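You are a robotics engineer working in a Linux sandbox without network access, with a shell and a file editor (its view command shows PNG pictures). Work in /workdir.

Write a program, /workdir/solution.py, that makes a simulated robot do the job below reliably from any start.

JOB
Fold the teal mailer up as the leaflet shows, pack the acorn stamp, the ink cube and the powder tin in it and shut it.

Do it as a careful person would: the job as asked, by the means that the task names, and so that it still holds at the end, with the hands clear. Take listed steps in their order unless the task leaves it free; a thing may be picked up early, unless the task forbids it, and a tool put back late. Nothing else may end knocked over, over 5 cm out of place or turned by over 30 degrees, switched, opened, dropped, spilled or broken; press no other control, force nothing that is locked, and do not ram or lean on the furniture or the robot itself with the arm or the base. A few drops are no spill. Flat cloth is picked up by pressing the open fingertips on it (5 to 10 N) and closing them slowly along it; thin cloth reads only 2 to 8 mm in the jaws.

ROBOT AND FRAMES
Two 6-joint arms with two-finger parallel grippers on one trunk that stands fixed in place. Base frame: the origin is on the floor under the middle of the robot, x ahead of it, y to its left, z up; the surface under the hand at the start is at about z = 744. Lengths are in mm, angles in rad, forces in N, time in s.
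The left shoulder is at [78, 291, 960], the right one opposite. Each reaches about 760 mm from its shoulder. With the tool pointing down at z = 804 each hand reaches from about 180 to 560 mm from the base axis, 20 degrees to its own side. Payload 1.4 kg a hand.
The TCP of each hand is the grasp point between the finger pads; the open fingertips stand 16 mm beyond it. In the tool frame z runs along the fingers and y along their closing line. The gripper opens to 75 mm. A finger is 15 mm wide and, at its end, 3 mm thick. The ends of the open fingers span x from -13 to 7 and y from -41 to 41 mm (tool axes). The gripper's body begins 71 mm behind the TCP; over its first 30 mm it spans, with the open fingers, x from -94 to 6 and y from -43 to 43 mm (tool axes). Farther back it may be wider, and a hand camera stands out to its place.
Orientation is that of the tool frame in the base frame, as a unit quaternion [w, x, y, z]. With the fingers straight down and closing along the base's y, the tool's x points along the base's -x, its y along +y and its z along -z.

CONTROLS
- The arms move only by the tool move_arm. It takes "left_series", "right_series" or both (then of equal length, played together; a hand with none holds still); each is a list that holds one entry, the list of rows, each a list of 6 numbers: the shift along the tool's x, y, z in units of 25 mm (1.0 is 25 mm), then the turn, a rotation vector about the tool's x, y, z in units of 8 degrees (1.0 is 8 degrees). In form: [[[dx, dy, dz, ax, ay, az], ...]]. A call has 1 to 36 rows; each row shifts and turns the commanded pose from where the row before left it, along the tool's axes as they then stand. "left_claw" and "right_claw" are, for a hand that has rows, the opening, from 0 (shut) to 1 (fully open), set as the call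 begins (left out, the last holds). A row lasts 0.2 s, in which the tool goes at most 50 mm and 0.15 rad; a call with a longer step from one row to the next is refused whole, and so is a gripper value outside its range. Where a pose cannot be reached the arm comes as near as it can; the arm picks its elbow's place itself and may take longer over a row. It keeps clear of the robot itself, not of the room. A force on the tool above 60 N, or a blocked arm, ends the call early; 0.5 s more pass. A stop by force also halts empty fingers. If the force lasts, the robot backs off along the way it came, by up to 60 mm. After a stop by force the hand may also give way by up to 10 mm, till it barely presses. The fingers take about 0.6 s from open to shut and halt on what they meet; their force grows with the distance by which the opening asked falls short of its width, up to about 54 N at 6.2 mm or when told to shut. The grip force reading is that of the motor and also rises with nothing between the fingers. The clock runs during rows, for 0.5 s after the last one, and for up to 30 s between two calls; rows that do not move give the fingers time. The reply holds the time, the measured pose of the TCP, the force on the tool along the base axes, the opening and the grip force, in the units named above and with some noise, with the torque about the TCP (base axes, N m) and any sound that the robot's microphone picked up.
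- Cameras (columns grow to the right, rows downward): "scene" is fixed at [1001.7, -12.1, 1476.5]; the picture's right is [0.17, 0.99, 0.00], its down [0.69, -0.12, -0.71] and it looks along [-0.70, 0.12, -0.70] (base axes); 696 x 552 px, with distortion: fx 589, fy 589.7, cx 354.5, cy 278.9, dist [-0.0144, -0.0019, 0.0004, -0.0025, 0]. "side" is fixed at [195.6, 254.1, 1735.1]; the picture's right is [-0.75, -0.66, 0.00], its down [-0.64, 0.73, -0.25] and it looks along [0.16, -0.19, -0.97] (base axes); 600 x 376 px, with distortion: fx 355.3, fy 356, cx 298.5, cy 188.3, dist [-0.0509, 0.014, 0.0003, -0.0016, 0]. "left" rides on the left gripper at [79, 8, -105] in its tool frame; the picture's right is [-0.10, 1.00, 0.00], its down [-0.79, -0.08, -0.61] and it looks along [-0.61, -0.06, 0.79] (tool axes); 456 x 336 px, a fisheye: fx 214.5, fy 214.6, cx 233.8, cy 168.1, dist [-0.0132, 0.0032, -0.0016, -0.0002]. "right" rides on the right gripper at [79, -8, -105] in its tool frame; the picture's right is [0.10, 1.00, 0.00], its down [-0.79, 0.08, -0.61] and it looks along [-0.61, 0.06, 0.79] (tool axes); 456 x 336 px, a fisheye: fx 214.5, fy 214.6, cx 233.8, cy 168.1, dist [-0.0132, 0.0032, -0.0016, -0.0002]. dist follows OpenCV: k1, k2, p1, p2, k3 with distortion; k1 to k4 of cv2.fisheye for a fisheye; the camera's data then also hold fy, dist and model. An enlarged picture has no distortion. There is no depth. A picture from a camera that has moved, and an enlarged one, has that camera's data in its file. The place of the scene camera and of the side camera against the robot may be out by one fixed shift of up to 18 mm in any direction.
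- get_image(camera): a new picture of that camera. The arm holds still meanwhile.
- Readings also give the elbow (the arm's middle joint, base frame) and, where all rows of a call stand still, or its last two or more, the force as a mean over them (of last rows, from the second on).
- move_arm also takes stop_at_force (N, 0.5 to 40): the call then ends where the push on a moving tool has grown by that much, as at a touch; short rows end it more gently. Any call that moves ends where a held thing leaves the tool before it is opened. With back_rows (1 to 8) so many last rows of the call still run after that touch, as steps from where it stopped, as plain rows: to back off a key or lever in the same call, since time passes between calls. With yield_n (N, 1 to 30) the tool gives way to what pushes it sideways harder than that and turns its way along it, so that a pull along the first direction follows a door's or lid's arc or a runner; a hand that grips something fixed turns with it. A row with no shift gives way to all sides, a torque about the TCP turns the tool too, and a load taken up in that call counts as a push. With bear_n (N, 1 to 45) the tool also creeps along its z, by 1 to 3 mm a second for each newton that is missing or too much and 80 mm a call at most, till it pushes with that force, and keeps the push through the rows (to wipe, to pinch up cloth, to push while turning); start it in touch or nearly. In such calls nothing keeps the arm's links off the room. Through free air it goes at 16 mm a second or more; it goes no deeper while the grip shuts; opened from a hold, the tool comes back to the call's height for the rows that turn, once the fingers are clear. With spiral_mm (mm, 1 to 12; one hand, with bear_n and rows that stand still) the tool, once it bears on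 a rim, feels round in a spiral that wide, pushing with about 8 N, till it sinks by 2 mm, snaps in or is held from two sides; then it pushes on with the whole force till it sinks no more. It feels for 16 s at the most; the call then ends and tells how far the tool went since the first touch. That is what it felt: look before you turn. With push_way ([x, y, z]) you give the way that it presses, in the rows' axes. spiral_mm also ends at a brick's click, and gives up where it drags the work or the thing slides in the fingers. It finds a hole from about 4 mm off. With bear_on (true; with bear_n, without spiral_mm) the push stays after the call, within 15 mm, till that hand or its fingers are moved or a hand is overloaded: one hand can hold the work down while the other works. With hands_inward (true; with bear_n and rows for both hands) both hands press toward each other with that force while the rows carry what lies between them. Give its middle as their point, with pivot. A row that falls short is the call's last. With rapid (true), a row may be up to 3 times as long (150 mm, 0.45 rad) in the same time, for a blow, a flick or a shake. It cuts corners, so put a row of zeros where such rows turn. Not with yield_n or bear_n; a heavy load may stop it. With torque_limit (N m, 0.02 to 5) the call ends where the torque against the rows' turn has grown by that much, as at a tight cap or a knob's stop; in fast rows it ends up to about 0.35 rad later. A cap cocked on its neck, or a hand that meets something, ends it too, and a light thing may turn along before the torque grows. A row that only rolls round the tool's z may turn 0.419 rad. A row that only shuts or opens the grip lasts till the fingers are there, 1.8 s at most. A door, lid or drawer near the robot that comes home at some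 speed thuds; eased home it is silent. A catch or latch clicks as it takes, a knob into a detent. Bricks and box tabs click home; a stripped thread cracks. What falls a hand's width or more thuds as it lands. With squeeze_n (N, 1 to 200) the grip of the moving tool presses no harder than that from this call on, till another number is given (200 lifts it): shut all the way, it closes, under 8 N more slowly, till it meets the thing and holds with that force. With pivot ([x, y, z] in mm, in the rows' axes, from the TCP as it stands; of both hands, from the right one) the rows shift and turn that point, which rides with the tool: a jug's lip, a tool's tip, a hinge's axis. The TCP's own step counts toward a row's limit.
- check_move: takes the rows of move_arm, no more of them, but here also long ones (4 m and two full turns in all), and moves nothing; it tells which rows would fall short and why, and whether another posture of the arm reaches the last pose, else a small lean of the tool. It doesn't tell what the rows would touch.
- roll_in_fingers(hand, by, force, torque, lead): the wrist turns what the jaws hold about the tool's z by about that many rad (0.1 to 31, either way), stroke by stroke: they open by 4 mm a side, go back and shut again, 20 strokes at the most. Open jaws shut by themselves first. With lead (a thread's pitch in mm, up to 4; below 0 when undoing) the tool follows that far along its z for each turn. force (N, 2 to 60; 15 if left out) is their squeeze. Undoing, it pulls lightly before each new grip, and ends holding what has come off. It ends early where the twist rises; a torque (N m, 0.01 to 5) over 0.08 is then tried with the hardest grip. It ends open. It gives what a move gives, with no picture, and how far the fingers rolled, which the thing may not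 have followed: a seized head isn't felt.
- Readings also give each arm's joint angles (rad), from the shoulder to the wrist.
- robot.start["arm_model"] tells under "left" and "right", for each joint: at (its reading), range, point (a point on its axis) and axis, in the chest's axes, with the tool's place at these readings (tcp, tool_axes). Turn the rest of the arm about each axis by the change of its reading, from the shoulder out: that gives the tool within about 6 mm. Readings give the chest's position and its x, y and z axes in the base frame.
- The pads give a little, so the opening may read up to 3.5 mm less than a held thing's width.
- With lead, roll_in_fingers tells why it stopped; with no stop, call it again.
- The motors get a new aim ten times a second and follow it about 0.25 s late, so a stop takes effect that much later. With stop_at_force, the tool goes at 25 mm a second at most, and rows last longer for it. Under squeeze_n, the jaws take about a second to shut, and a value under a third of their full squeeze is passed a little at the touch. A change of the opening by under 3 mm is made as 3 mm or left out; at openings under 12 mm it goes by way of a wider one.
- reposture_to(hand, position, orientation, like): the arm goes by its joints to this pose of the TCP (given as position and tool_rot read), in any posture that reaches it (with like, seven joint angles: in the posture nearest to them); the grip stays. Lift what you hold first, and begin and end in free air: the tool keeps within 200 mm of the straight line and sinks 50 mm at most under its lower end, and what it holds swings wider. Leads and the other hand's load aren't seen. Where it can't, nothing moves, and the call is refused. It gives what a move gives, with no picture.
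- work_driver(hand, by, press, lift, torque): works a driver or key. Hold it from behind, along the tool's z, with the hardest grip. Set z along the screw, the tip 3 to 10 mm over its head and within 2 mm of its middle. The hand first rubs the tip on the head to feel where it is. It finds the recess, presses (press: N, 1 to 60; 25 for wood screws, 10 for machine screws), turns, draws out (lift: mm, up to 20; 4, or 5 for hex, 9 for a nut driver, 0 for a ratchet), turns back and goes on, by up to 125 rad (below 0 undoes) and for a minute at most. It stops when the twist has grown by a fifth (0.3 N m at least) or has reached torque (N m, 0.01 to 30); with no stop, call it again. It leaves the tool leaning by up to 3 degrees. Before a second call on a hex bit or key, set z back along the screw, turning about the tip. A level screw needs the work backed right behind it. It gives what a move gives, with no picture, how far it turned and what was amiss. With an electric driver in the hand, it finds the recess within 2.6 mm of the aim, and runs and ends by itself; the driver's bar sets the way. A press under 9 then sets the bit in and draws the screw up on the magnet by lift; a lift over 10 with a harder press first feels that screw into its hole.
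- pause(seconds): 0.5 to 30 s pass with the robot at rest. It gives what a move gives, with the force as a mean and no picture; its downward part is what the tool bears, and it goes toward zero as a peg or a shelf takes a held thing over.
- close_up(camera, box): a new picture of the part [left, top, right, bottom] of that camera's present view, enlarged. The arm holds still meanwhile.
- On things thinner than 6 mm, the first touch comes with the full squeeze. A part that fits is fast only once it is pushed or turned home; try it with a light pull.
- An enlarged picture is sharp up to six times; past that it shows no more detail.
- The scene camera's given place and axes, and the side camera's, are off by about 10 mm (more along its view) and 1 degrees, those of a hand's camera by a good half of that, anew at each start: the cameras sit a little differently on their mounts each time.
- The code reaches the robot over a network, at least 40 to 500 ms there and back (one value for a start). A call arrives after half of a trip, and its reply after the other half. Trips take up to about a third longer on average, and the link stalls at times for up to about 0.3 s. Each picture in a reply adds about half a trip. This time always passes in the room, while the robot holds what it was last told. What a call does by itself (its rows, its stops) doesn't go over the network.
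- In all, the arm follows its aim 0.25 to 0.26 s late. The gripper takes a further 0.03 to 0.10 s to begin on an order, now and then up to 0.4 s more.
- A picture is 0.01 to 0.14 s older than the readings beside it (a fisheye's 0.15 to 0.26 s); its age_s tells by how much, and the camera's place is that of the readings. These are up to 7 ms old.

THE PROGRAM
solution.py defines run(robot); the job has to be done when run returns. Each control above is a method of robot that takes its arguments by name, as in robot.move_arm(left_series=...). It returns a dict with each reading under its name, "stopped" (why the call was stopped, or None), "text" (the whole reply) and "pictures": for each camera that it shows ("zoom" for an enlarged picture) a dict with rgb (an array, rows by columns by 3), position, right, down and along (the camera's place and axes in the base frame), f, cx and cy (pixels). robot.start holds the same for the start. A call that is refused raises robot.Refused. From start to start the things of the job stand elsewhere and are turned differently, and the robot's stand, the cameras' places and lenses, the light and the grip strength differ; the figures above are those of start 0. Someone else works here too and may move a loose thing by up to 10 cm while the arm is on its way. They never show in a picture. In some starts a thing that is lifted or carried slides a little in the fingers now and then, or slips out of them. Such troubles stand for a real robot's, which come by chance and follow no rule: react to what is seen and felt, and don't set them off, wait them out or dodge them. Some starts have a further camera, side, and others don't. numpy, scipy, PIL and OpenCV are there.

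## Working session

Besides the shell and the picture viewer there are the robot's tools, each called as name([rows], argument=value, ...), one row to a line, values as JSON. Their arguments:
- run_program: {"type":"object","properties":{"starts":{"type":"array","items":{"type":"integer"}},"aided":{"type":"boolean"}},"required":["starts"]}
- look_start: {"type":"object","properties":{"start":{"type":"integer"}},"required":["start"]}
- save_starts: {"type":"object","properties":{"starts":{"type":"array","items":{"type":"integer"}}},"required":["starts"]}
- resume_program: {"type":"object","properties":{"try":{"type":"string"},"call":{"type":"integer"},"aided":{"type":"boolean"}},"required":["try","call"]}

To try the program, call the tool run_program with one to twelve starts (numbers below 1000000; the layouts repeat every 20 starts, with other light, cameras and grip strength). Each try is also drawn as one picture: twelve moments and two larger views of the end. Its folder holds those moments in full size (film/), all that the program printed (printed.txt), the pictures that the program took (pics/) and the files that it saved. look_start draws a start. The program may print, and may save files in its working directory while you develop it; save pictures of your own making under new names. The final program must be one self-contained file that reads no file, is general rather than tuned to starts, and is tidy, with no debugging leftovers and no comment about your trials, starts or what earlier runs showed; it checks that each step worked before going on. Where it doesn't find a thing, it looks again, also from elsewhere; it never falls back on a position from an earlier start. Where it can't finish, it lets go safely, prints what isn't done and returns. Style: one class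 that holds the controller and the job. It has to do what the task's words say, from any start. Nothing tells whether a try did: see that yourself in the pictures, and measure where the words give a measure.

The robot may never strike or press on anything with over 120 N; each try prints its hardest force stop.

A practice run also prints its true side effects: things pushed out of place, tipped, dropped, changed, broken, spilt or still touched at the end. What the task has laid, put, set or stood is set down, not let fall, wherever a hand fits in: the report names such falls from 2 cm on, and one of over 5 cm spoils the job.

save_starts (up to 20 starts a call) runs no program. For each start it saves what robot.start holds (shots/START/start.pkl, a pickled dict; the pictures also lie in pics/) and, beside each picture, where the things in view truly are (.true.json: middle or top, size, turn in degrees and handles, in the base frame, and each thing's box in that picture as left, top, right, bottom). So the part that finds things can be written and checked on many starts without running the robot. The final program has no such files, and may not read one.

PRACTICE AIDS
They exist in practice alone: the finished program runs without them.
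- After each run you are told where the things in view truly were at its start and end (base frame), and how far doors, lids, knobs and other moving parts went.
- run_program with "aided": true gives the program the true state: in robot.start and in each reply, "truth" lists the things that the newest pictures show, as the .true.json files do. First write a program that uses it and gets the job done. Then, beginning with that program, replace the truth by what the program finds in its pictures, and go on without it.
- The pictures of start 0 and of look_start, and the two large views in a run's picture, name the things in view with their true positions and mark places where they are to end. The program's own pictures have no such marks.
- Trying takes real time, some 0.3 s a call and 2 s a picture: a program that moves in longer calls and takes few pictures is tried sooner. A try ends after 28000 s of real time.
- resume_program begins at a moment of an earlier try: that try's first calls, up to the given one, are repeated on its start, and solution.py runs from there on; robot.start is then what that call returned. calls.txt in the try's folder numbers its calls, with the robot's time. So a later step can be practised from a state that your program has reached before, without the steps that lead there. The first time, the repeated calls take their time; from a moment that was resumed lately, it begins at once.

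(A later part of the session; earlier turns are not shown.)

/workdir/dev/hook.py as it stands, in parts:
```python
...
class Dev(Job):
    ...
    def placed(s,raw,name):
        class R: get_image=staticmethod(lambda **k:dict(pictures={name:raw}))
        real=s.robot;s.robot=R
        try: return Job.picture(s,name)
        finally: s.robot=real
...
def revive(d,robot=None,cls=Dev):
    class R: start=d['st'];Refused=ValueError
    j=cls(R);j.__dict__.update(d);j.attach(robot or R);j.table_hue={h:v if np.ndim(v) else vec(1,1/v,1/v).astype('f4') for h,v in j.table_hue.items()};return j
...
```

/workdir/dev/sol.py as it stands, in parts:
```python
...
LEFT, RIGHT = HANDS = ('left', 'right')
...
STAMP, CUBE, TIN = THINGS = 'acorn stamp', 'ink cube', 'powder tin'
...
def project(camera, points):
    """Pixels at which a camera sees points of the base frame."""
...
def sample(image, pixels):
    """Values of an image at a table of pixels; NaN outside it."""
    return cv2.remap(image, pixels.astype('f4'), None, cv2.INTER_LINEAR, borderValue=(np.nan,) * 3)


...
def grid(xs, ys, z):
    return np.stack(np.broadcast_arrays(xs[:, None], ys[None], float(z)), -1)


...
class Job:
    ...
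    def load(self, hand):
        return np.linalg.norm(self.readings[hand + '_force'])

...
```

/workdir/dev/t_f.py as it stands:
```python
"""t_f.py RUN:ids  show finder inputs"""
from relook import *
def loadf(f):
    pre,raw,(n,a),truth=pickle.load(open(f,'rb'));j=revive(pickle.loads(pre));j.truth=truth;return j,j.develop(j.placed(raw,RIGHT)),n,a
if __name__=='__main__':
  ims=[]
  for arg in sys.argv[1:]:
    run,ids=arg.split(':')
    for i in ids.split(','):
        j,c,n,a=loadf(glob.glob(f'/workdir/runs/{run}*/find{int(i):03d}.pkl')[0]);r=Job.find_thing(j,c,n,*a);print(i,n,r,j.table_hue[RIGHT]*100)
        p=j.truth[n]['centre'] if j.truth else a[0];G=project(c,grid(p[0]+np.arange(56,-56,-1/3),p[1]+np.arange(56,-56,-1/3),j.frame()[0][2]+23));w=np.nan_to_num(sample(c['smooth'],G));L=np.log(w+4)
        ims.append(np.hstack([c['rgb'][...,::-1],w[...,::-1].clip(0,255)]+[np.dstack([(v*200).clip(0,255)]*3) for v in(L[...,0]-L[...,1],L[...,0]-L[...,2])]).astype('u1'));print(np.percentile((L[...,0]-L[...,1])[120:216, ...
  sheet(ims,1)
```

```bash
cd /workdir && for r in 075_start90 075_start82 073_start81 073_start88 073_start89; do echo $r; sed -n "/^== 18 /,\$p" runs/$r/out.txt | tail -28 | grep -v look | head -15 | cut -c1-120; done; for r in 075_start83 075_start95; do echo $r;  grep -E '^ 146[0-7]#' runs/$r/out.txt | cut -c1-120; done
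```

```text
075_start90
 1458#422 L -29 -19 87 e -4 -1 -2 F 0 0 5 g45 | rlw=104 l=56 tf=115 X=376 Y=108 Ix=3 Iy=-2
 1458#424 L -28 -23 79 e -3 -2 -1 F -1 2 2 g45 | l=62 X=379 Py=-4
 1458#426 L -28 -26 70 e -3 -2 -2 F -1 -1 5 g45 | l=70 tf=110 X=381 yaw=-88
 1462#428 R 58 -20 111 e -2 0 1 F 2 -3 1 g0 | 
 1463#429 R 58 -20 93 e -2 0 3 F 1 0 1 g0 | 
 1464#430 L -26 -32 86 e -1 0 0 F 1 1 0 g50 | l=68 tf=103 Ay=-4
 1465#431 L -208 -31 167 e -3 1 1 F 0 -2 0 g50 | X=379
 1466#432 R 66 -25 58 e 6 0 -6 F 0 -1 11 g0 | l=91 tf=88 X=375 Y=106 yaw=-91
 1467#433 R 58 -24 65 e -2 1 1 F 1 -1 -1 g0 | 
 1467#434 R 60 -24 104 e 0 1 0 F 0 0 -1 g0 | 
 1478#435 R -1 -39 112 e -1 1 2 F 5 -3 0 g0 | 
 1479#436 R 7 -46 55 e 7 -4 -6 F 2 -2 14 g0 | 
 1481#438 R 0 -41 62 e 0 1 1 F -5 4 0 g0 | Y=108
 1481#439 R 0 -41 145 e 0 1 -1 F 1 -2 -2 g0 | 
 1484#440 R 220 -19 110 e 0 1 0 F -1 3 0 g0 | 
075_start82
 1458#451 L -28 -22 86 e -3 -4 -3 F 0 1 5 g44 | rlw=122 l=56 tf=118
 1458#453 L -28 -25 79 e -3 -3 -2 F 1 0 3 g44 | rlw=116 l=62 tf=116
 1458#455 L -27 -27 71 e -2 -2 -1 F 1 3 2 g44 | rlw=103 l=69 tf=113 X=382
 1462#457 R 60 -23 110 e 0 -3 0 F 1 -2 0 g0 | 
 1463#458 R 60 -21 91 e 0 -1 1 F 0 -1 1 g0 | 
 1464#459 L -25 -32 86 e -1 -2 0 F 2 0 0 g50 GIVE 1 5 | tf=103 Ay=-2
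 1465#460 L -205 -33 167 e 0 -3 1 F 0 -2 -2 g50 | 
 1466#461 R 67 -31 58 e 7 -6 -6 F -1 0 11 g0 | l=91 llw=89 tf=88
 1467#462 R 61 -28 64 e 1 -3 0 F -2 3 -2 g0 | 
 1467#463 R 61 -28 103 e 1 -3 -1 F 1 0 -2 g0 | 
 1478#464 R 0 -42 111 e 0 -2 1 F 5 -4 0 g0 | 
 1479#465 R 8 -50 55 e 8 -8 -6 F 2 0 14 g0 | 
 1481#467 R 1 -44 61 e 1 -2 0 F -3 4 -1 g0 | 
 1481#468 R 1 -43 144 e 1 -1 -2 F 3 -1 -1 g0 | 
 1484#469 R 221 -20 111 e 1 0 1 F 1 2 0 g0 | 
073_start81
 1418#472 L -27 -21 85 e -2 -3 -3 F 0 0 6 g45 | l=57 tf=113 X=371 Ax=52
 1418#474 L -26 -24 78 e -1 -2 -2 F -1 -1 5 g45 | l=63
 1418#476 L -27 -27 70 e -2 -3 -3 F -1 -1 5 g45 | l=70 tf=109 X=375 Y=102
 1422#478 R 60 -22 110 e 0 -2 0 F 1 -1 1 g0 | 
  STOP 479 stopped in row 3 (left hand): the held thing left the tool; the commanded pose is now the measured one
 1423#482 R 59 -19 92 e -1 1 2 F 1 -1 1 g0 | 
 1424#483 L -25 -30 88 e 0 0 1 F 2 3 -1 g50 | tf=103 X=373
 1425#484 L -206 -30 167 e -1 0 0 F 1 -2 -1 g50 | 
 1426#485 R 65 -26 58 e 5 -1 -6 F 1 -2 9 g0 | l=91 tf=88
 1427#486 R 61 -24 64 e 1 1 0 F -3 2 -1 g0 | 
 1427#487 R 59 -25 103 e -1 0 -1 F -1 0 -2 g0 | 
 1438#488 R -1 -41 110 e -1 -1 0 F 4 -3 -1 g0 | 
 1439#489 R 6 -47 55 e 6 -5 -6 F -1 1 16 g0 | 
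 1441#491 R 0 -43 61 e 0 -1 0 F -4 4 -1 g0 | 
 1441#492 R 1 -43 145 e 1 -1 -1 F 2 0 -2 g0 | 
073_start88
 1418#419 L -26 -20 87 e -1 -2 -1 F -1 2 4 g44 | l=56 rlw=103 X=378 yaw=-88
 1418#421 L -26 -24 80 e -1 -2 0 F -1 0 6 g44 | l=62 tf=114 X=381
 1418#423 L -26 -26 73 e -1 -1 0 F 0 0 4 g44 | l=68 tf=111
 1422#425 R 61 -21 111 e 1 -1 1 F 3 -3 0 g0 | 
 1423#426 R 60 -20 92 e 0 0 2 F 0 0 2 g0 | 
 1424#427 L -25 -28 86 e -1 1 0 F -1 -1 -1 g49 | tf=103
 1425#428 L -205 -30 165 e 0 0 -1 F 1 0 0 g49 | yaw=-90
 1426#429 R 65 -32 56 e 5 -7 -8 F 1 -1 11 g0 | l=92 tf=88
 1427#430 R 60 -25 63 e 0 0 -1 F 1 0 0 g0 | llw=89
 1427#431 R 60 -25 103 e 0 0 -1 F 0 1 -3 g0 | 
 1438#432 R -1 -40 111 e -1 0 1 F 6 -4 -1 g0 | 
 1439#433 R 10 -49 53 e 10 -7 -8 F -2 0 15 g0 | 
 1441#435 R 1 -42 61 e 1 0 0 F -5 3 -1 g0 | 
 1441#436 R -1 -43 143 e -1 -1 -3 F 3 -2 -1 g0 | 
 1444#437 R 221 -21 109 e 1 -1 -1 F -1 2 1 g0 | 
073_start89
 1418#479 L -28 -22 86 e -3 -4 -2 F 0 0 4 g44 | l=55 rlw=125
 1418#481 L -29 -25 78 e -4 -4 -2 F -1 -4 6 g44 | l=61 rlw=120
 1418#483 L -26 -24 72 e -1 1 0 F -1 2 3 g44 | l=66 tf=116 rlw=115
 1422#485 R 60 -21 113 e 0 -1 3 F 1 -2 0 g0 | 
 1423#486 R 57 -16 95 e -3 4 5 F 0 0 2 g0 | rlw=105
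 1424#487 L -27 -28 87 e -1 0 1 F 1 0 -1 g49 | tf=104 rlw=103 Ax=-50
 1425#488 L -209 -30 166 e -3 -2 0 F 3 -1 -1 g49 | 
 1426#489 R 65 -29 57 e 5 -4 -7 F 0 -1 10 g0 | llw=89 l=91 tf=88
 1427#490 R 60 -25 63 e 0 0 -1 F 0 -1 -2 g0 | 
 1427#491 R 61 -25 103 e 1 0 -1 F 0 1 -2 g0 | 
 1438#492 R -1 -40 111 e -1 0 1 F 5 -3 0 g0 | 
 1439#493 R 6 -47 54 e 6 -5 -7 F -2 2 17 g0 | 
 1441#495 R 1 -43 60 e 1 -1 -1 F 3 -2 -1 g0 | 
 1441#496 R -2 -42 147 e -2 0 1 F -5 5 2 g0 | 
 1444#497 R 220 -20 109 e 0 0 -1 F -1 3 0 g0 | 
075_start83
 1462#439 R 59 -20 112 e -1 0 2 F 2 -2 0 g0 | 
 1463#440 R 59 -19 93 e -1 1 3 F -1 1 0 g0 | 
 1464#441 L -27 -33 86 e -2 -1 -1 F -1 0 -2 g49 | tf=102 X=400
 1465#442 L -207 -34 167 e -2 -1 1 F 1 -1 -1 g49 | yaw=-91
 1466#443 R 86 -42 36 e 26 -17 -28 F -1 0 1 g0 | l=41 tf=66 X=339 Y=148 yaw=-116 Ax=53 Ay=5 Ix=7 Iy=7 Px=-44 Py=4
 1467#444 R 60 -24 64 e 0 1 0 F 1 -1 0 g0 | 
 1467#445 R 59 -23 103 e -1 2 -1 F 0 0 -1 g0 | 
075_start95
 1462#471 R 59 -19 109 e -1 1 -1 F 3 -1 0 g0 | Ay=-4
 1463#472 R 61 -19 91 e 1 1 1 F 0 0 2 g0 | 
 1464#473 L -24 -32 86 e 1 0 -1 F 0 1 0 g50 | tf=103 yaw=-100 Py=-4
 1465#474 L -206 -33 166 e -1 0 -1 F 0 0 2 g50 | 
 1466#475 R 93 -38 34 e 33 -13 -30 F 0 0 0 g0 | l=40 tf=69 X=308 Y=145 yaw=-124
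 1467#476 R 61 -25 65 e 1 0 1 F 2 0 1 g0 | 
 1467#477 R 61 -25 104 e 1 0 0 F -1 1 -4 g0 | 
```

```bash
cd /workdir && for r in 075_start104 075_start90 075_start95 075_start82 075_start83 073_start81 073_start88 073_start89 073_start70; do echo -n "$r "; for n in 16 17 18; do grep -B1 "^== $n " runs/$r/out.txt | head -1 | grep -o ' [AIP][xyt]=[-0-9]*' | tr -d '\n'; echo -n ' |'; done; echo; done; W=130 dev/o 075_start83 15 16; W=130 dev/o 075_start85 14 | head -24
```

```text
075_start104  Ax=-42 Ay=2 | Ax=-42 Ay=2 Ix=7 Iy=4 | Ax=-42 Ay=2 Ix=7 Iy=4 Px=51 Py=4 |
075_start90  Ax=-46 | Ax=-46 Ix=3 | Ax=-46 Ix=3 Px=45 |
075_start95  Ax=42 | Ax=41 Ix=-4 | Ax=42 Ix=-3 Px=-47 |
075_start82  Ax=-52 | Ax=-52 Ix=-2 | Ax=-52 Ix=-2 Px=46 |
075_start83  Ax=51 | Ax=51 Ix=5 Iy=2 | Ax=51 Ix=5 Iy=2 Px=-46 |
073_start81  Ax=50 Ay=2 | Ax=50 Ay=2 Ix=9 Iy=3 | Ax=50 Ay=2 Ix=9 Iy=3 Px=-44 |
073_start88  Ax=-52 Ay=2 | Ax=-52 Ay=2 Ix=-2 Iy=4 | Ax=-51 Ay=2 Ix=-2 Iy=4 Px=52 Py=5 |
073_start89  Ax=-48 Ay=2 | Ax=-48 Ay=2 Ix=-2 Iy=2 | Ax=-48 Ay=2 Ix=-2 Iy=2 Px=47 |
073_start70  Ax=-46 Ay=3 | Ax=-46 Ay=3 Ix=5 Iy=2 | Ax=-46 Ay=3 Ix=5 Iy=2 Px=46 |
== 15 pack the acorn stamp, from call 323
   find 69 acorn stamp 0.90 522 -201 37 51 a6 518 -198
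 1293#331 R 56 -2 78 F 4 -6 0 g50 | Ax=58 Az=85
 1294 look70 R 0.85  d -1 -1 0 0 tip 0 1 0
 1296#333 R 46 0 77 F 3 -3 -1 g50 | Ax=50 Az=83
 1299#334 R 47 1 22 F -2 2 0 g50 | Az=28
 1299#335 R 47 0 14 F 4 -5 0 g50 | Az=21
 1299#336 R 46 0 7 F 1 1 1 g50 | Az=13
 1301#337 R 47 0 6 F -1 0 1 g57 | Az=11
   rfe=90 fw=89 row=90 rwt=95 riw=86 lfe=90 rbe=90 bw=89 low=90 lwt=95 lbe=90 liw=85 l=-30 X=382 Y=130 Z=751 yaw=-82 Ax=51 Az=11
== 16 pack the ink cube, from call 340
== 14 find the things, from call 321
 1328#322 L -24 1 5 F -1 -2 4 g0 | X=377 Y=127
 1330 look47 R 0.90  d 2 1 0 0 tip 0 -2 0
   place 380 131 -82 -> 382 110 -84 room [30.]
   find 48 acorn stamp 0.87 488 -371 49 40 a4 483 -368
   find 49 ink cube 0.61 486 -296 39 39 a81 481 -295
   find 50 powder tin 0.94 493 -222 44 44 aNone 490 -223
   rfe=90 riw=86 rwt=94 row=90 fw=89 rbe=90 bw=90 lfe=90 l=-28 low=90 lwt=91 lbe=90 liw=89 X=377 Y=127 Z=739 yaw=-83
== 15 pack the acorn stamp, from call 329
   find 51 acorn stamp 0.88 507 -342 40 50 a90 498 -342
   find 52 acorn stamp None 498 -342
   find 53 acorn stamp 0.52 502 -340 49 44 a0.0 498 -342
   find 54 acorn stamp None 498 -342
   find 55 acorn stamp 0.27 491 -351 32 51 a45 498 -342
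   find 56 acorn stamp None 498 -342
   find 57 acorn stamp 0.76 500 -342 43 49 a90 498 -342
   find 58 acorn stamp None 498 -342
   find 59 acorn stamp 0.60 500 -338 39 40 a90 498 -342
   find 60 acorn stamp None 498 -342
   find 61 acorn stamp 0.40 501 -339 44 45 a7 498 -342
   find 62 acorn stamp 0.45 506 -341 48 44 a6 498 -342
   find 63 acorn stamp 0.26 491 -351 32 51 a45 498 -342
   find 64 acorn stamp None 498 -342
   find 65 acorn stamp 0.82 502 -342 42 48 a90 498 -342
```

```bash
cd /workdir && W=150 dev/o 075_start93 1 5 | grep -v ' look' | tail -62; sed -n '/^== 15 /,$p' runs/075_start85/out.txt | head -14 | cut -c1-130
```

```text
== 1 lay the mailer out, from call 28
   find 12 acorn stamp 0.30 534 -252 41 48 a51 526 -251
   find 13 ink cube 0.75 475 -205 40 40 a34 474 -201
   find 14 powder tin 1.26 429 -147 44 44 aNone 430 -143
   find 15 acorn stamp 0.87 534 -258 48 40 a50 526 -251
   find 16 ink cube 0.73 478 -205 39 40 a36 474 -201
   find 17 powder tin 1.19 433 -148 44 44 aNone 430 -143
   place 342 173 -112 -> 338 130 -84 room [22.]
 818#51 L -96 -60 -2 F -12 3 12 g0 | X=344 Y=130 yaw=-106
 782#52 L -78 -59 -2 F -13 3 13 g0 | Y=115 yaw=-104
 782#53 L -67 -61 -2 F -12 4 12 g0 | X=346 Y=103 yaw=-101
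 782#71 L -154 19 -2 F -2 12 10 g0 | X=331 Y=98 yaw=-95
 782#72 L -151 1 -2 F 0 10 9 g0 | X=323 Y=95 yaw=-91
 818#88 R 121 -33 -1 F 4 -5 3 g0 | X=344 Y=123 yaw=-88
 783#92 R 120 -32 -1 F 4 -3 3 g0 | Y=125
   X=345 Y=125 Z=748 yaw=-88
== 2 raise the front wall, from call 95
 886#106 L -19 9 148 F 0 -2 0 g75 | bw=4 Z=752 tilt=4
 886#116 L -18 3 148 F -1 -4 -1 g75 | fw=5 bw=69 X=381 Z=799 tilt=70
 888#117 L -18 -4 168 F 1 1 0 g75 | fw=1 bw=25 X=351 Z=771 tilt=25
 934#122 L -25 6 132 F 0 -3 0 g53 | fw=3 bw=70 X=381 Z=799 tilt=70
 862#123 L -25 5 130 F -1 2 1 g2 | fw=8 bw=67 X=379 tilt=68
 945#124 L -25 -34 99 F 1 2 2 g2 | fw=44 bw=39 X=358 Z=782 tilt=39
 946#126 R 30 100 36 F -1 2 -2 g0 | X=360
 769#128 L -24 -44 99 F 1 2 1 g2 | X=350
 949#130 L -25 -53 31 F 1 3 0 g2 | fw=89 bw=30 X=334 Y=127 Z=748 tilt=1
   place 334 124 -89 -> 378 160 -84 room [22.]
 769#131 L -55 -8 32 F 0 -3 0 g2 | X=379 Y=160 yaw=-84
 952#133 L -25 -69 28 F 2 1 0 g2 | fw=61 X=374
 958#136 L -22 -66 27 F 0 -1 1 g37 | fw=57 Y=162
   fw=57 bw=30 X=375 Y=162 Z=748 yaw=-84
== 3 raise the back wall, from call 138
 987#143 R 37 -36 -9 F -3 1 24 g0 | fw=49 X=379
 991#146 L -107 206 51 F -1 0 1 g60 | bw=26
 992#147 L -99 77 127 F 0 5 -2 g60 | bw=77 l=7 llw=2
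 862#148 L -99 59 85 F -1 1 6 g2 | bw=84 l=0 llw=-1
 1001#149 L -97 2 66 F -3 2 10 g2 | bw=130 l=-14 Y=159
 902#150 L -98 -5 59 F 1 1 13 g2 | bw=140 rbe=-11 l=-27 lbe=-11 yaw=-82
 902#151 L -98 -8 54 F 2 2 14 g2 | bw=144 rbe=-18 l=-33 lbe=-18
 902#152 L -99 -11 51 F 3 1 17 g2 | bw=148 rbe=-28 l=-40 lbe=-28
 902#153 L -100 -12 46 F 3 4 12 g2 | bw=155 rbe=-58 l=-52 lbe=-58
 902#154 L -101 -13 42 F 5 3 16 g2 | bw=160 rbe=-75 l=-60 lbe=-75
 902#155 L -101 -14 39 F 2 1 21 g2 | rbe=-78 l=-64 lbe=-78
 1004#157 L -97 65 85 F 0 -3 2 g2 GIVE 0 8 | bw=89 rbe=-43 l=-20 lbe=-43 llw=1
 1005#158 L -99 76 81 F 0 -2 0 g45 GIVE 0 8 | l=-28
 1008#160 R 23 -32 9 F 1 -1 1 g0 | Y=161
   fw=49 bw=89 rbe=-43 l=-28 lbe=-43 X=380 Y=161 Z=748 yaw=-83
== 4 crease the front wall, from call 162
 974#170 L -49 -33 43 F -1 -4 3 g37 | fw=114
 975#171 L -50 -17 40 F -1 -4 5 g37 | fw=123 X=386 Y=163 yaw=-87
 902#172 L -53 -20 34 F -1 -3 4 g37 | fw=125
 902#174 L -58 -28 24 F 1 -5 4 g37 | fw=122
 902#175 L -60 -32 19 F 1 -4 6 g37 | fw=118
 902#176 L -65 -39 13 F 0 -5 0 g37 | fw=91 X=388
 977#177 L -50 -63 54 F 0 3 1 g37 | fw=69 X=392 yaw=-91
 978#178 L -50 -86 47 F 0 -1 -1 g37 | fw=57
   fw=57 bw=88 rbe=-43 l=-29 lbe=-43 X=392 Y=164 Z=748 yaw=-91
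== 5 fold the right ears, from call 180
== 15 pack the acorn stamp, from call 329
 1272#330 R 512 41 58 e 0 2 0 F 0 0 1 g75 | 
   find 51 acorn stamp 0.88 507 -342 40 50 a90 498 -342
 1272#332 R 486 62 60 e -2 2 1 F -1 -3 0 g75 | 
   find 52 acorn stamp None 498 -342
 1223#334 R 334 5 148 e -1 2 -2 F 0 2 0 g75 | 
   find 53 acorn stamp 0.52 502 -340 49 44 a0.0 498 -342
 1223#336 R 392 67 149 e -2 1 -1 F -1 -3 -1 g75 | 
   find 54 acorn stamp None 498 -342
 1223#338 R 254 -75 150 e 1 1 0 F 1 -4 0 g75 | 
   find 55 acorn stamp 0.27 491 -351 32 51 a45 498 -342
 1223#340 R 225 90 151 e -1 0 1 F -1 3 0 g75 | 
   find 56 acorn stamp None 498 -342
 1223#342 R 455 -82 150 e 1 2 0 F 0 -2 0 g75 | 
```

```bash
cd /workdir; cat dev/t_sh.py; cd dev; python - <<'E'
from hook import *
ims=[]
for n in (51,52,53,54,57,60):
    st,raw,a,truth=pickle.load(open(f'/workdir/runs/075_start85/find{n:03d}.pkl','rb'))
    j=revive(pickle.loads(st));c=j.placed(raw,RIGHT);t=truth[STAMP]['centre']
    im=sample(raw['rgb'].astype('f4'),project(c,grid(np.arange(-100,100,.5)+t[0],np.arange(-80,120,.5)+t[1],t[2]+10)))
    ims.append(np.nan_to_num(im)[::-1,::-1,::-1].astype('u1'))
cv2.imwrite('/workdir/v/a.png',np.vstack([np.hstack(ims[:3]),np.hstack(ims[3:])]))
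E
```

```text
"""finder on saved starts (right camera) and on all saved find*.pkl; prints only failures"""
from t_f import *
import json
def cases():
    for d in sorted(glob.glob('/workdir/shots/*'),key=lambda d:int(d.split('/')[-1])):
        st=pickle.load(open(d+'/start.pkl','rb'));j=Job(type('R',(),dict(start=st)));T={}
        for cam in('scene','right'): T.update({t['name']:dict(t,cam=cam) for t in json.load(open(d+f'/pics/000_{cam}.true.json'))['things']})
        j.estimate[PLACE][:3]=T['teal mailer']['centre'];c=dict(st['pictures']['right'],name=RIGHT)
        ok=[n for n in THINGS if n in T and T[n]['cam']=='right' and T[n].get('box',[0,0])[1]>3]
        if not ok: continue
        P=np.array([T[n]['centre'] for n in ok]);U=np.array([np.reshape(T[n]['box'],(2,2)).mean(0) for n in ok])
        c=j.develop(c);e=least_squares(lambda e:np.r_[(project(shifted(c,np.r_[ZERO,e]),P)-U).ravel(),e*30],ZERO).x;c=shifted(c,np.r_[ZERO,e])
        yield 's'+d.split('/')[-1],j,c,dict(zip(ok,P)),(vec(380,-150,0),260)
    for f in sorted(glob.glob('/workdir/runs/061*/data.pkl')):
        st,D=pickle.load(open(f,'rb'));j=revive(st);j.table_hue={};k,raw,a=load(f[:-8]+'look007.pkl');j.readings=k.readings;j.develop(j.placed(raw,a[0]));off=j.frame()[0]-j.truth['']['centre']
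        for i,(tag,c,j.readings) in enumerate(D[3:]): yield f[23:25]+tag[:3]+str(i),j,j.develop(c),{n:j.truth[n]['centre']+off for n in THINGS},(vec(470,-200,0),280)
    last=None
    for f in sorted(glob.glob('/workdir/runs/*/find*.pkl')):
        j,c,n,a=loadf(f)
        if not j.truth or last is not None and (last==c['rgb']).all(): continue
        last=c['rgb'];off=j.frame()[0]-j.truth['']['centre']
        yield f.split('/')[3].replace('start','')+':'+f[-7:-4],j,c,{n:j.truth[n]['centre']+off for n in THINGS if np.linalg.norm(j.truth[n]['centre']-j.frame()[0])>110},a
def seen(c,p,a):
    G=sample(c['share'],project(c,grid(p[0]+np.arange(-24,25,4),p[1]+np.arange(-24,25,4),p[2]+9)))
    return np.isfinite(G).all() and abs(p[:2]-a[0][:2]).max()<a[1]-35 and unit(c['position']-p)[2]>.6
if __name__=='__main__':
    if 'n' in sys.argv or not os.path.exists('/tmp/cases.pkl'): pickle.dump([(t,j.frame()[0],{k:v for k,v in c.items() if k not in('teal',)},P,a) for t,j,c,P,a in cases()],open('/tmp/cases.pkl','wb'))
    j=Job(type('R',(),dict(start=pickle.load(open('/workdir/shots/0/start.pkl','rb')))));ims=[];cnt={n:[] for n in THINGS};t0=time.time()
    for tag,j.estimate[PLACE][:3],c,P,a in pickle.load(open('/tmp/cases.pkl','rb')):
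        for n,p in P.items():
            r=j.find_thing(c,n,*a);vis=seen(c,p,a);hit=r is not None and np.linalg.norm((r.foot-p)[:2])<27
            if vis: cnt[n].append(r.match if hit else 0)
            if vis and not(hit and r.match>.45) or r and not hit:
                q=r.foot+15*Z if r else p;w=np.nan_to_num(sample(c['rgb'].astype('f4'),project(c,grid(q[0]+np.arange(50,-50,-.7),q[1]+np.arange(50,-50,-.7),j.frame()[0][2]+23))))[...,::-1].astype('u1').copy()
                cv2.putText(w,tag,(2,12),0,.4,(0,255,0));cv2.putText(w,n.split()[1]+(' %.2f'%r.match+' FALSE'*(not hit) if r else ' none'),(2,138),0,.4,(0,255,0) if hit or not r else(0,0,255));ims.append(w)
    for n,v in cnt.items(): print(n,len(v),'missed',sum(np.equal(v,0)),'pct',I(np.percentile(v,[10,25,50])*100))
    print(len(ims),round(time.time()-t0),'s');sheet(ims[:70],10)
```

View /workdir/v/a.png

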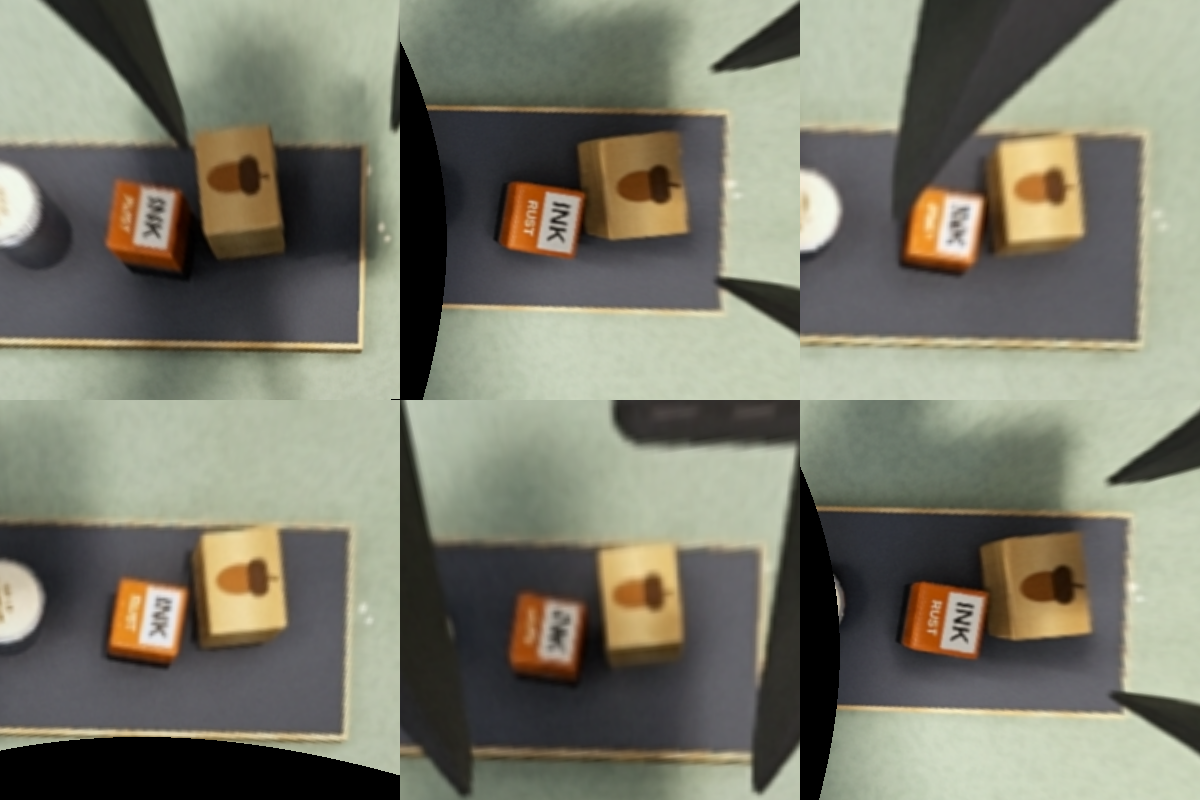

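```bash
cd /workdir/dev && grep -n "MU\|friction" sim.py | cut -c1-260; cat relook.py | head -30; for r in 075_start90 075_start82 073_start81 073_start88 073_start89; do grep look ../runs/$r/out.txt | tail -1; done
```

```text
22:PAN=panels();MU=os.environ.get('MU','.45')
27:        par,o,ax,L,polys=PAN[n];s=f'<body name="p{n}"'+(f' pos="{S([x,y,z+.1])}" euler="0 0 {yaw}"><freejoint/>' if par is None else f'><joint name="{n}" pos="{S([*o,0])}" axis="{S([*ax,0],1)}" armature="3e-4" damping="{L*4e-5}" frictionloss="{L*.135e-3}" s
30:            s+=f'<geom name="{"".join(w[0] for w in n.split()) or "floor"}{"tab" if t<1.5 else ""}#{i}" {mesh(A,[(*q,h) for q in p for h in(-t,t)])} density="180" friction="{MU}" contype="1" conaffinity="15"/>'
36:            W+=f'<body gravcomp="1"><inertial pos="{S(a.pt[min(j+1,5)])}" mass="{[.3,1,.7,.4,.3,.5][j]}" diaginertia=".001 .001 .001"/><joint name="{h}{j}" pos="{S(a.pt[j])}" axis="{S(a.ax[j],1)}" damping="{Ctl.K[j]*9e-5}" frictionloss="{[.6,.6,.6,.08,.06,.
39:                if l==j-1: W+=f'<geom name="{c}{["upper","elbow","fore","j4","j5"][i]}" type="capsule" size="{(ra+rb)/2e3}" fromto="{S([F[l][0]+F[l][1]@p,F[l][0]+F[l][1]@q])}" {cc} friction=".6"/>'
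40:        W+=f'<body name="{h}" pos="{S(a.tcp)}" quat="{S(np.roll(Rot.from_matrix(a.R0).as_quat(),1),1)}"><geom name="{c}body" type="box" pos="-.044 0 -.08" size=".05 .044 .01" {cc} friction=".6"/><geom name="{c}motor" type="capsule" fromto="-.044 0 -.1 -.044
44:            for i in range(4): W+=f'<geom name="{c}{"pad" if i==0 else "fin"}{"+-"[k<0]}#{i}" {mesh(A,[(xx,k*yy,l[0]) for l in lv[i:i+2] for xx in(l[1],6.7) for yy in l[2:]])} {cc} friction="{1 if i==0 else .7}" condim="4"/>'
49:        sz=np.array(t['size'])/2;W+=f'<body name="{t["name"]}" pos="{S([*t["centre"][:2],z-1.5+sz[2]])}" euler="0 0 {t["yaw"]}"><freejoint/><geom name="{t["name"].split()[1]}" '+(f'type="cylinder" size="{S(sz[1:])}"' if 'tin' in t['name'] else f'type="box" 
51:<worldbody><geom name="table" type="plane" pos="0 0 {(z-1.5)/1e3}" size="1 1 1" friction="{MU}" contype="8" conaffinity="15"/>{W}</worldbody><equality>{"".join(eq)}</equality><actuator>{"".join(act)}</actuator></mujoco>''')
"""relook.py [-t] [-d] RUN:ids ...   replay saved looks offline; -t true folds as prior; draws v/a.png"""
from hook import *
def load(f):
    pre,raw,args,truth=pickle.load(open(f,'rb'));j=revive(pickle.loads(pre));j.truth=truth
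    class R: get_image=staticmethod(lambda **k:dict(pictures={args[0]:raw}))
    j.robot=R;j.shares=[];return j,raw,args
def draw(j,raw,name,tag):
    im=(255*(cv2.resize(raw['rgb'][...,::-1],None,fx=1.5,fy=1.5,interpolation=cv2.INTER_CUBIC)/255)**.7).astype('u1')
    for p,v,o,g in zip(*j.debug):
        if v: cv2.circle(im,tuple(np.clip(p*1.5+.75,-9,9999).astype(int).tolist()),2 if o else 1,[[(255,0,255),(0,255,255)],[(0,0,255),(0,255,0)]][int(o)][int(g)],-1)
    cv2.putText(im,tag,(3,16),0,.6,(0,0,255),2);return im
def sheet(ims,cols=3,f='a'):
    cols=min(cols,len(ims))
    while len(ims)%cols: ims.append(0*ims[0])
    cv2.imwrite(f'/workdir/v/{f}.png',np.vstack([np.hstack(ims[i:i+cols]) for i in range(0,len(ims),cols)]))
def files(args):
    for a in args:
        if a[0]=='-': continue
        run,_,ids=a.partition(':')
        for f in sorted(glob.glob(f'/workdir/runs/{run}*/look*.pkl')):
            if not ids or int(f[-7:-4]) in eval(f'np.r_[{ids.replace("-",":1+")}]'): yield f
if __name__=='__main__':
    ims=[]
    for f in files(sys.argv[1:]):
        j,raw,(name,spreads,a,k)=load(f);tf=j.true_folds() if j.truth else j.folds
        if '-t' in sys.argv: j.folds=tf.copy()
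        if '-r' in sys.argv:
            lock=[n for n in PANELS if any(tf[NUMBER[h+' top']]>80 and (n in('front','back') or h in n and 'wing' not in n) for h in HANDS)]
            j.play=np.array([6.*(abs(tf[i])>3 and n not in lock) for n,i in NUMBER.items()]);j.folds=tf+np.random.randn(len(tf))*j.play*1.3
        t0=time.time();p0=j.tip(name);ok=Job.look(j,name,*a,**k)
 1484 look63 R 0.83  d -2 1 0 -1 tip 1 7 0 rw=90(103)
 1484 look80 R 0.81  d 1 6 0 0 tip 6 -1 0 rw=90(103)
 1444 look72 R 0.72/0.74/0.73  d 5 3 0 1 tip 3 -9 0 l=97(91) rw=90(103)
 1444 look64 R 0.84  d 2 3 0 0 tip 3 0 0 rw=90(102)
 1444 look76 R 0.79  d 4 7 0 0 tip 6 -4 0 rw=90(103)
```

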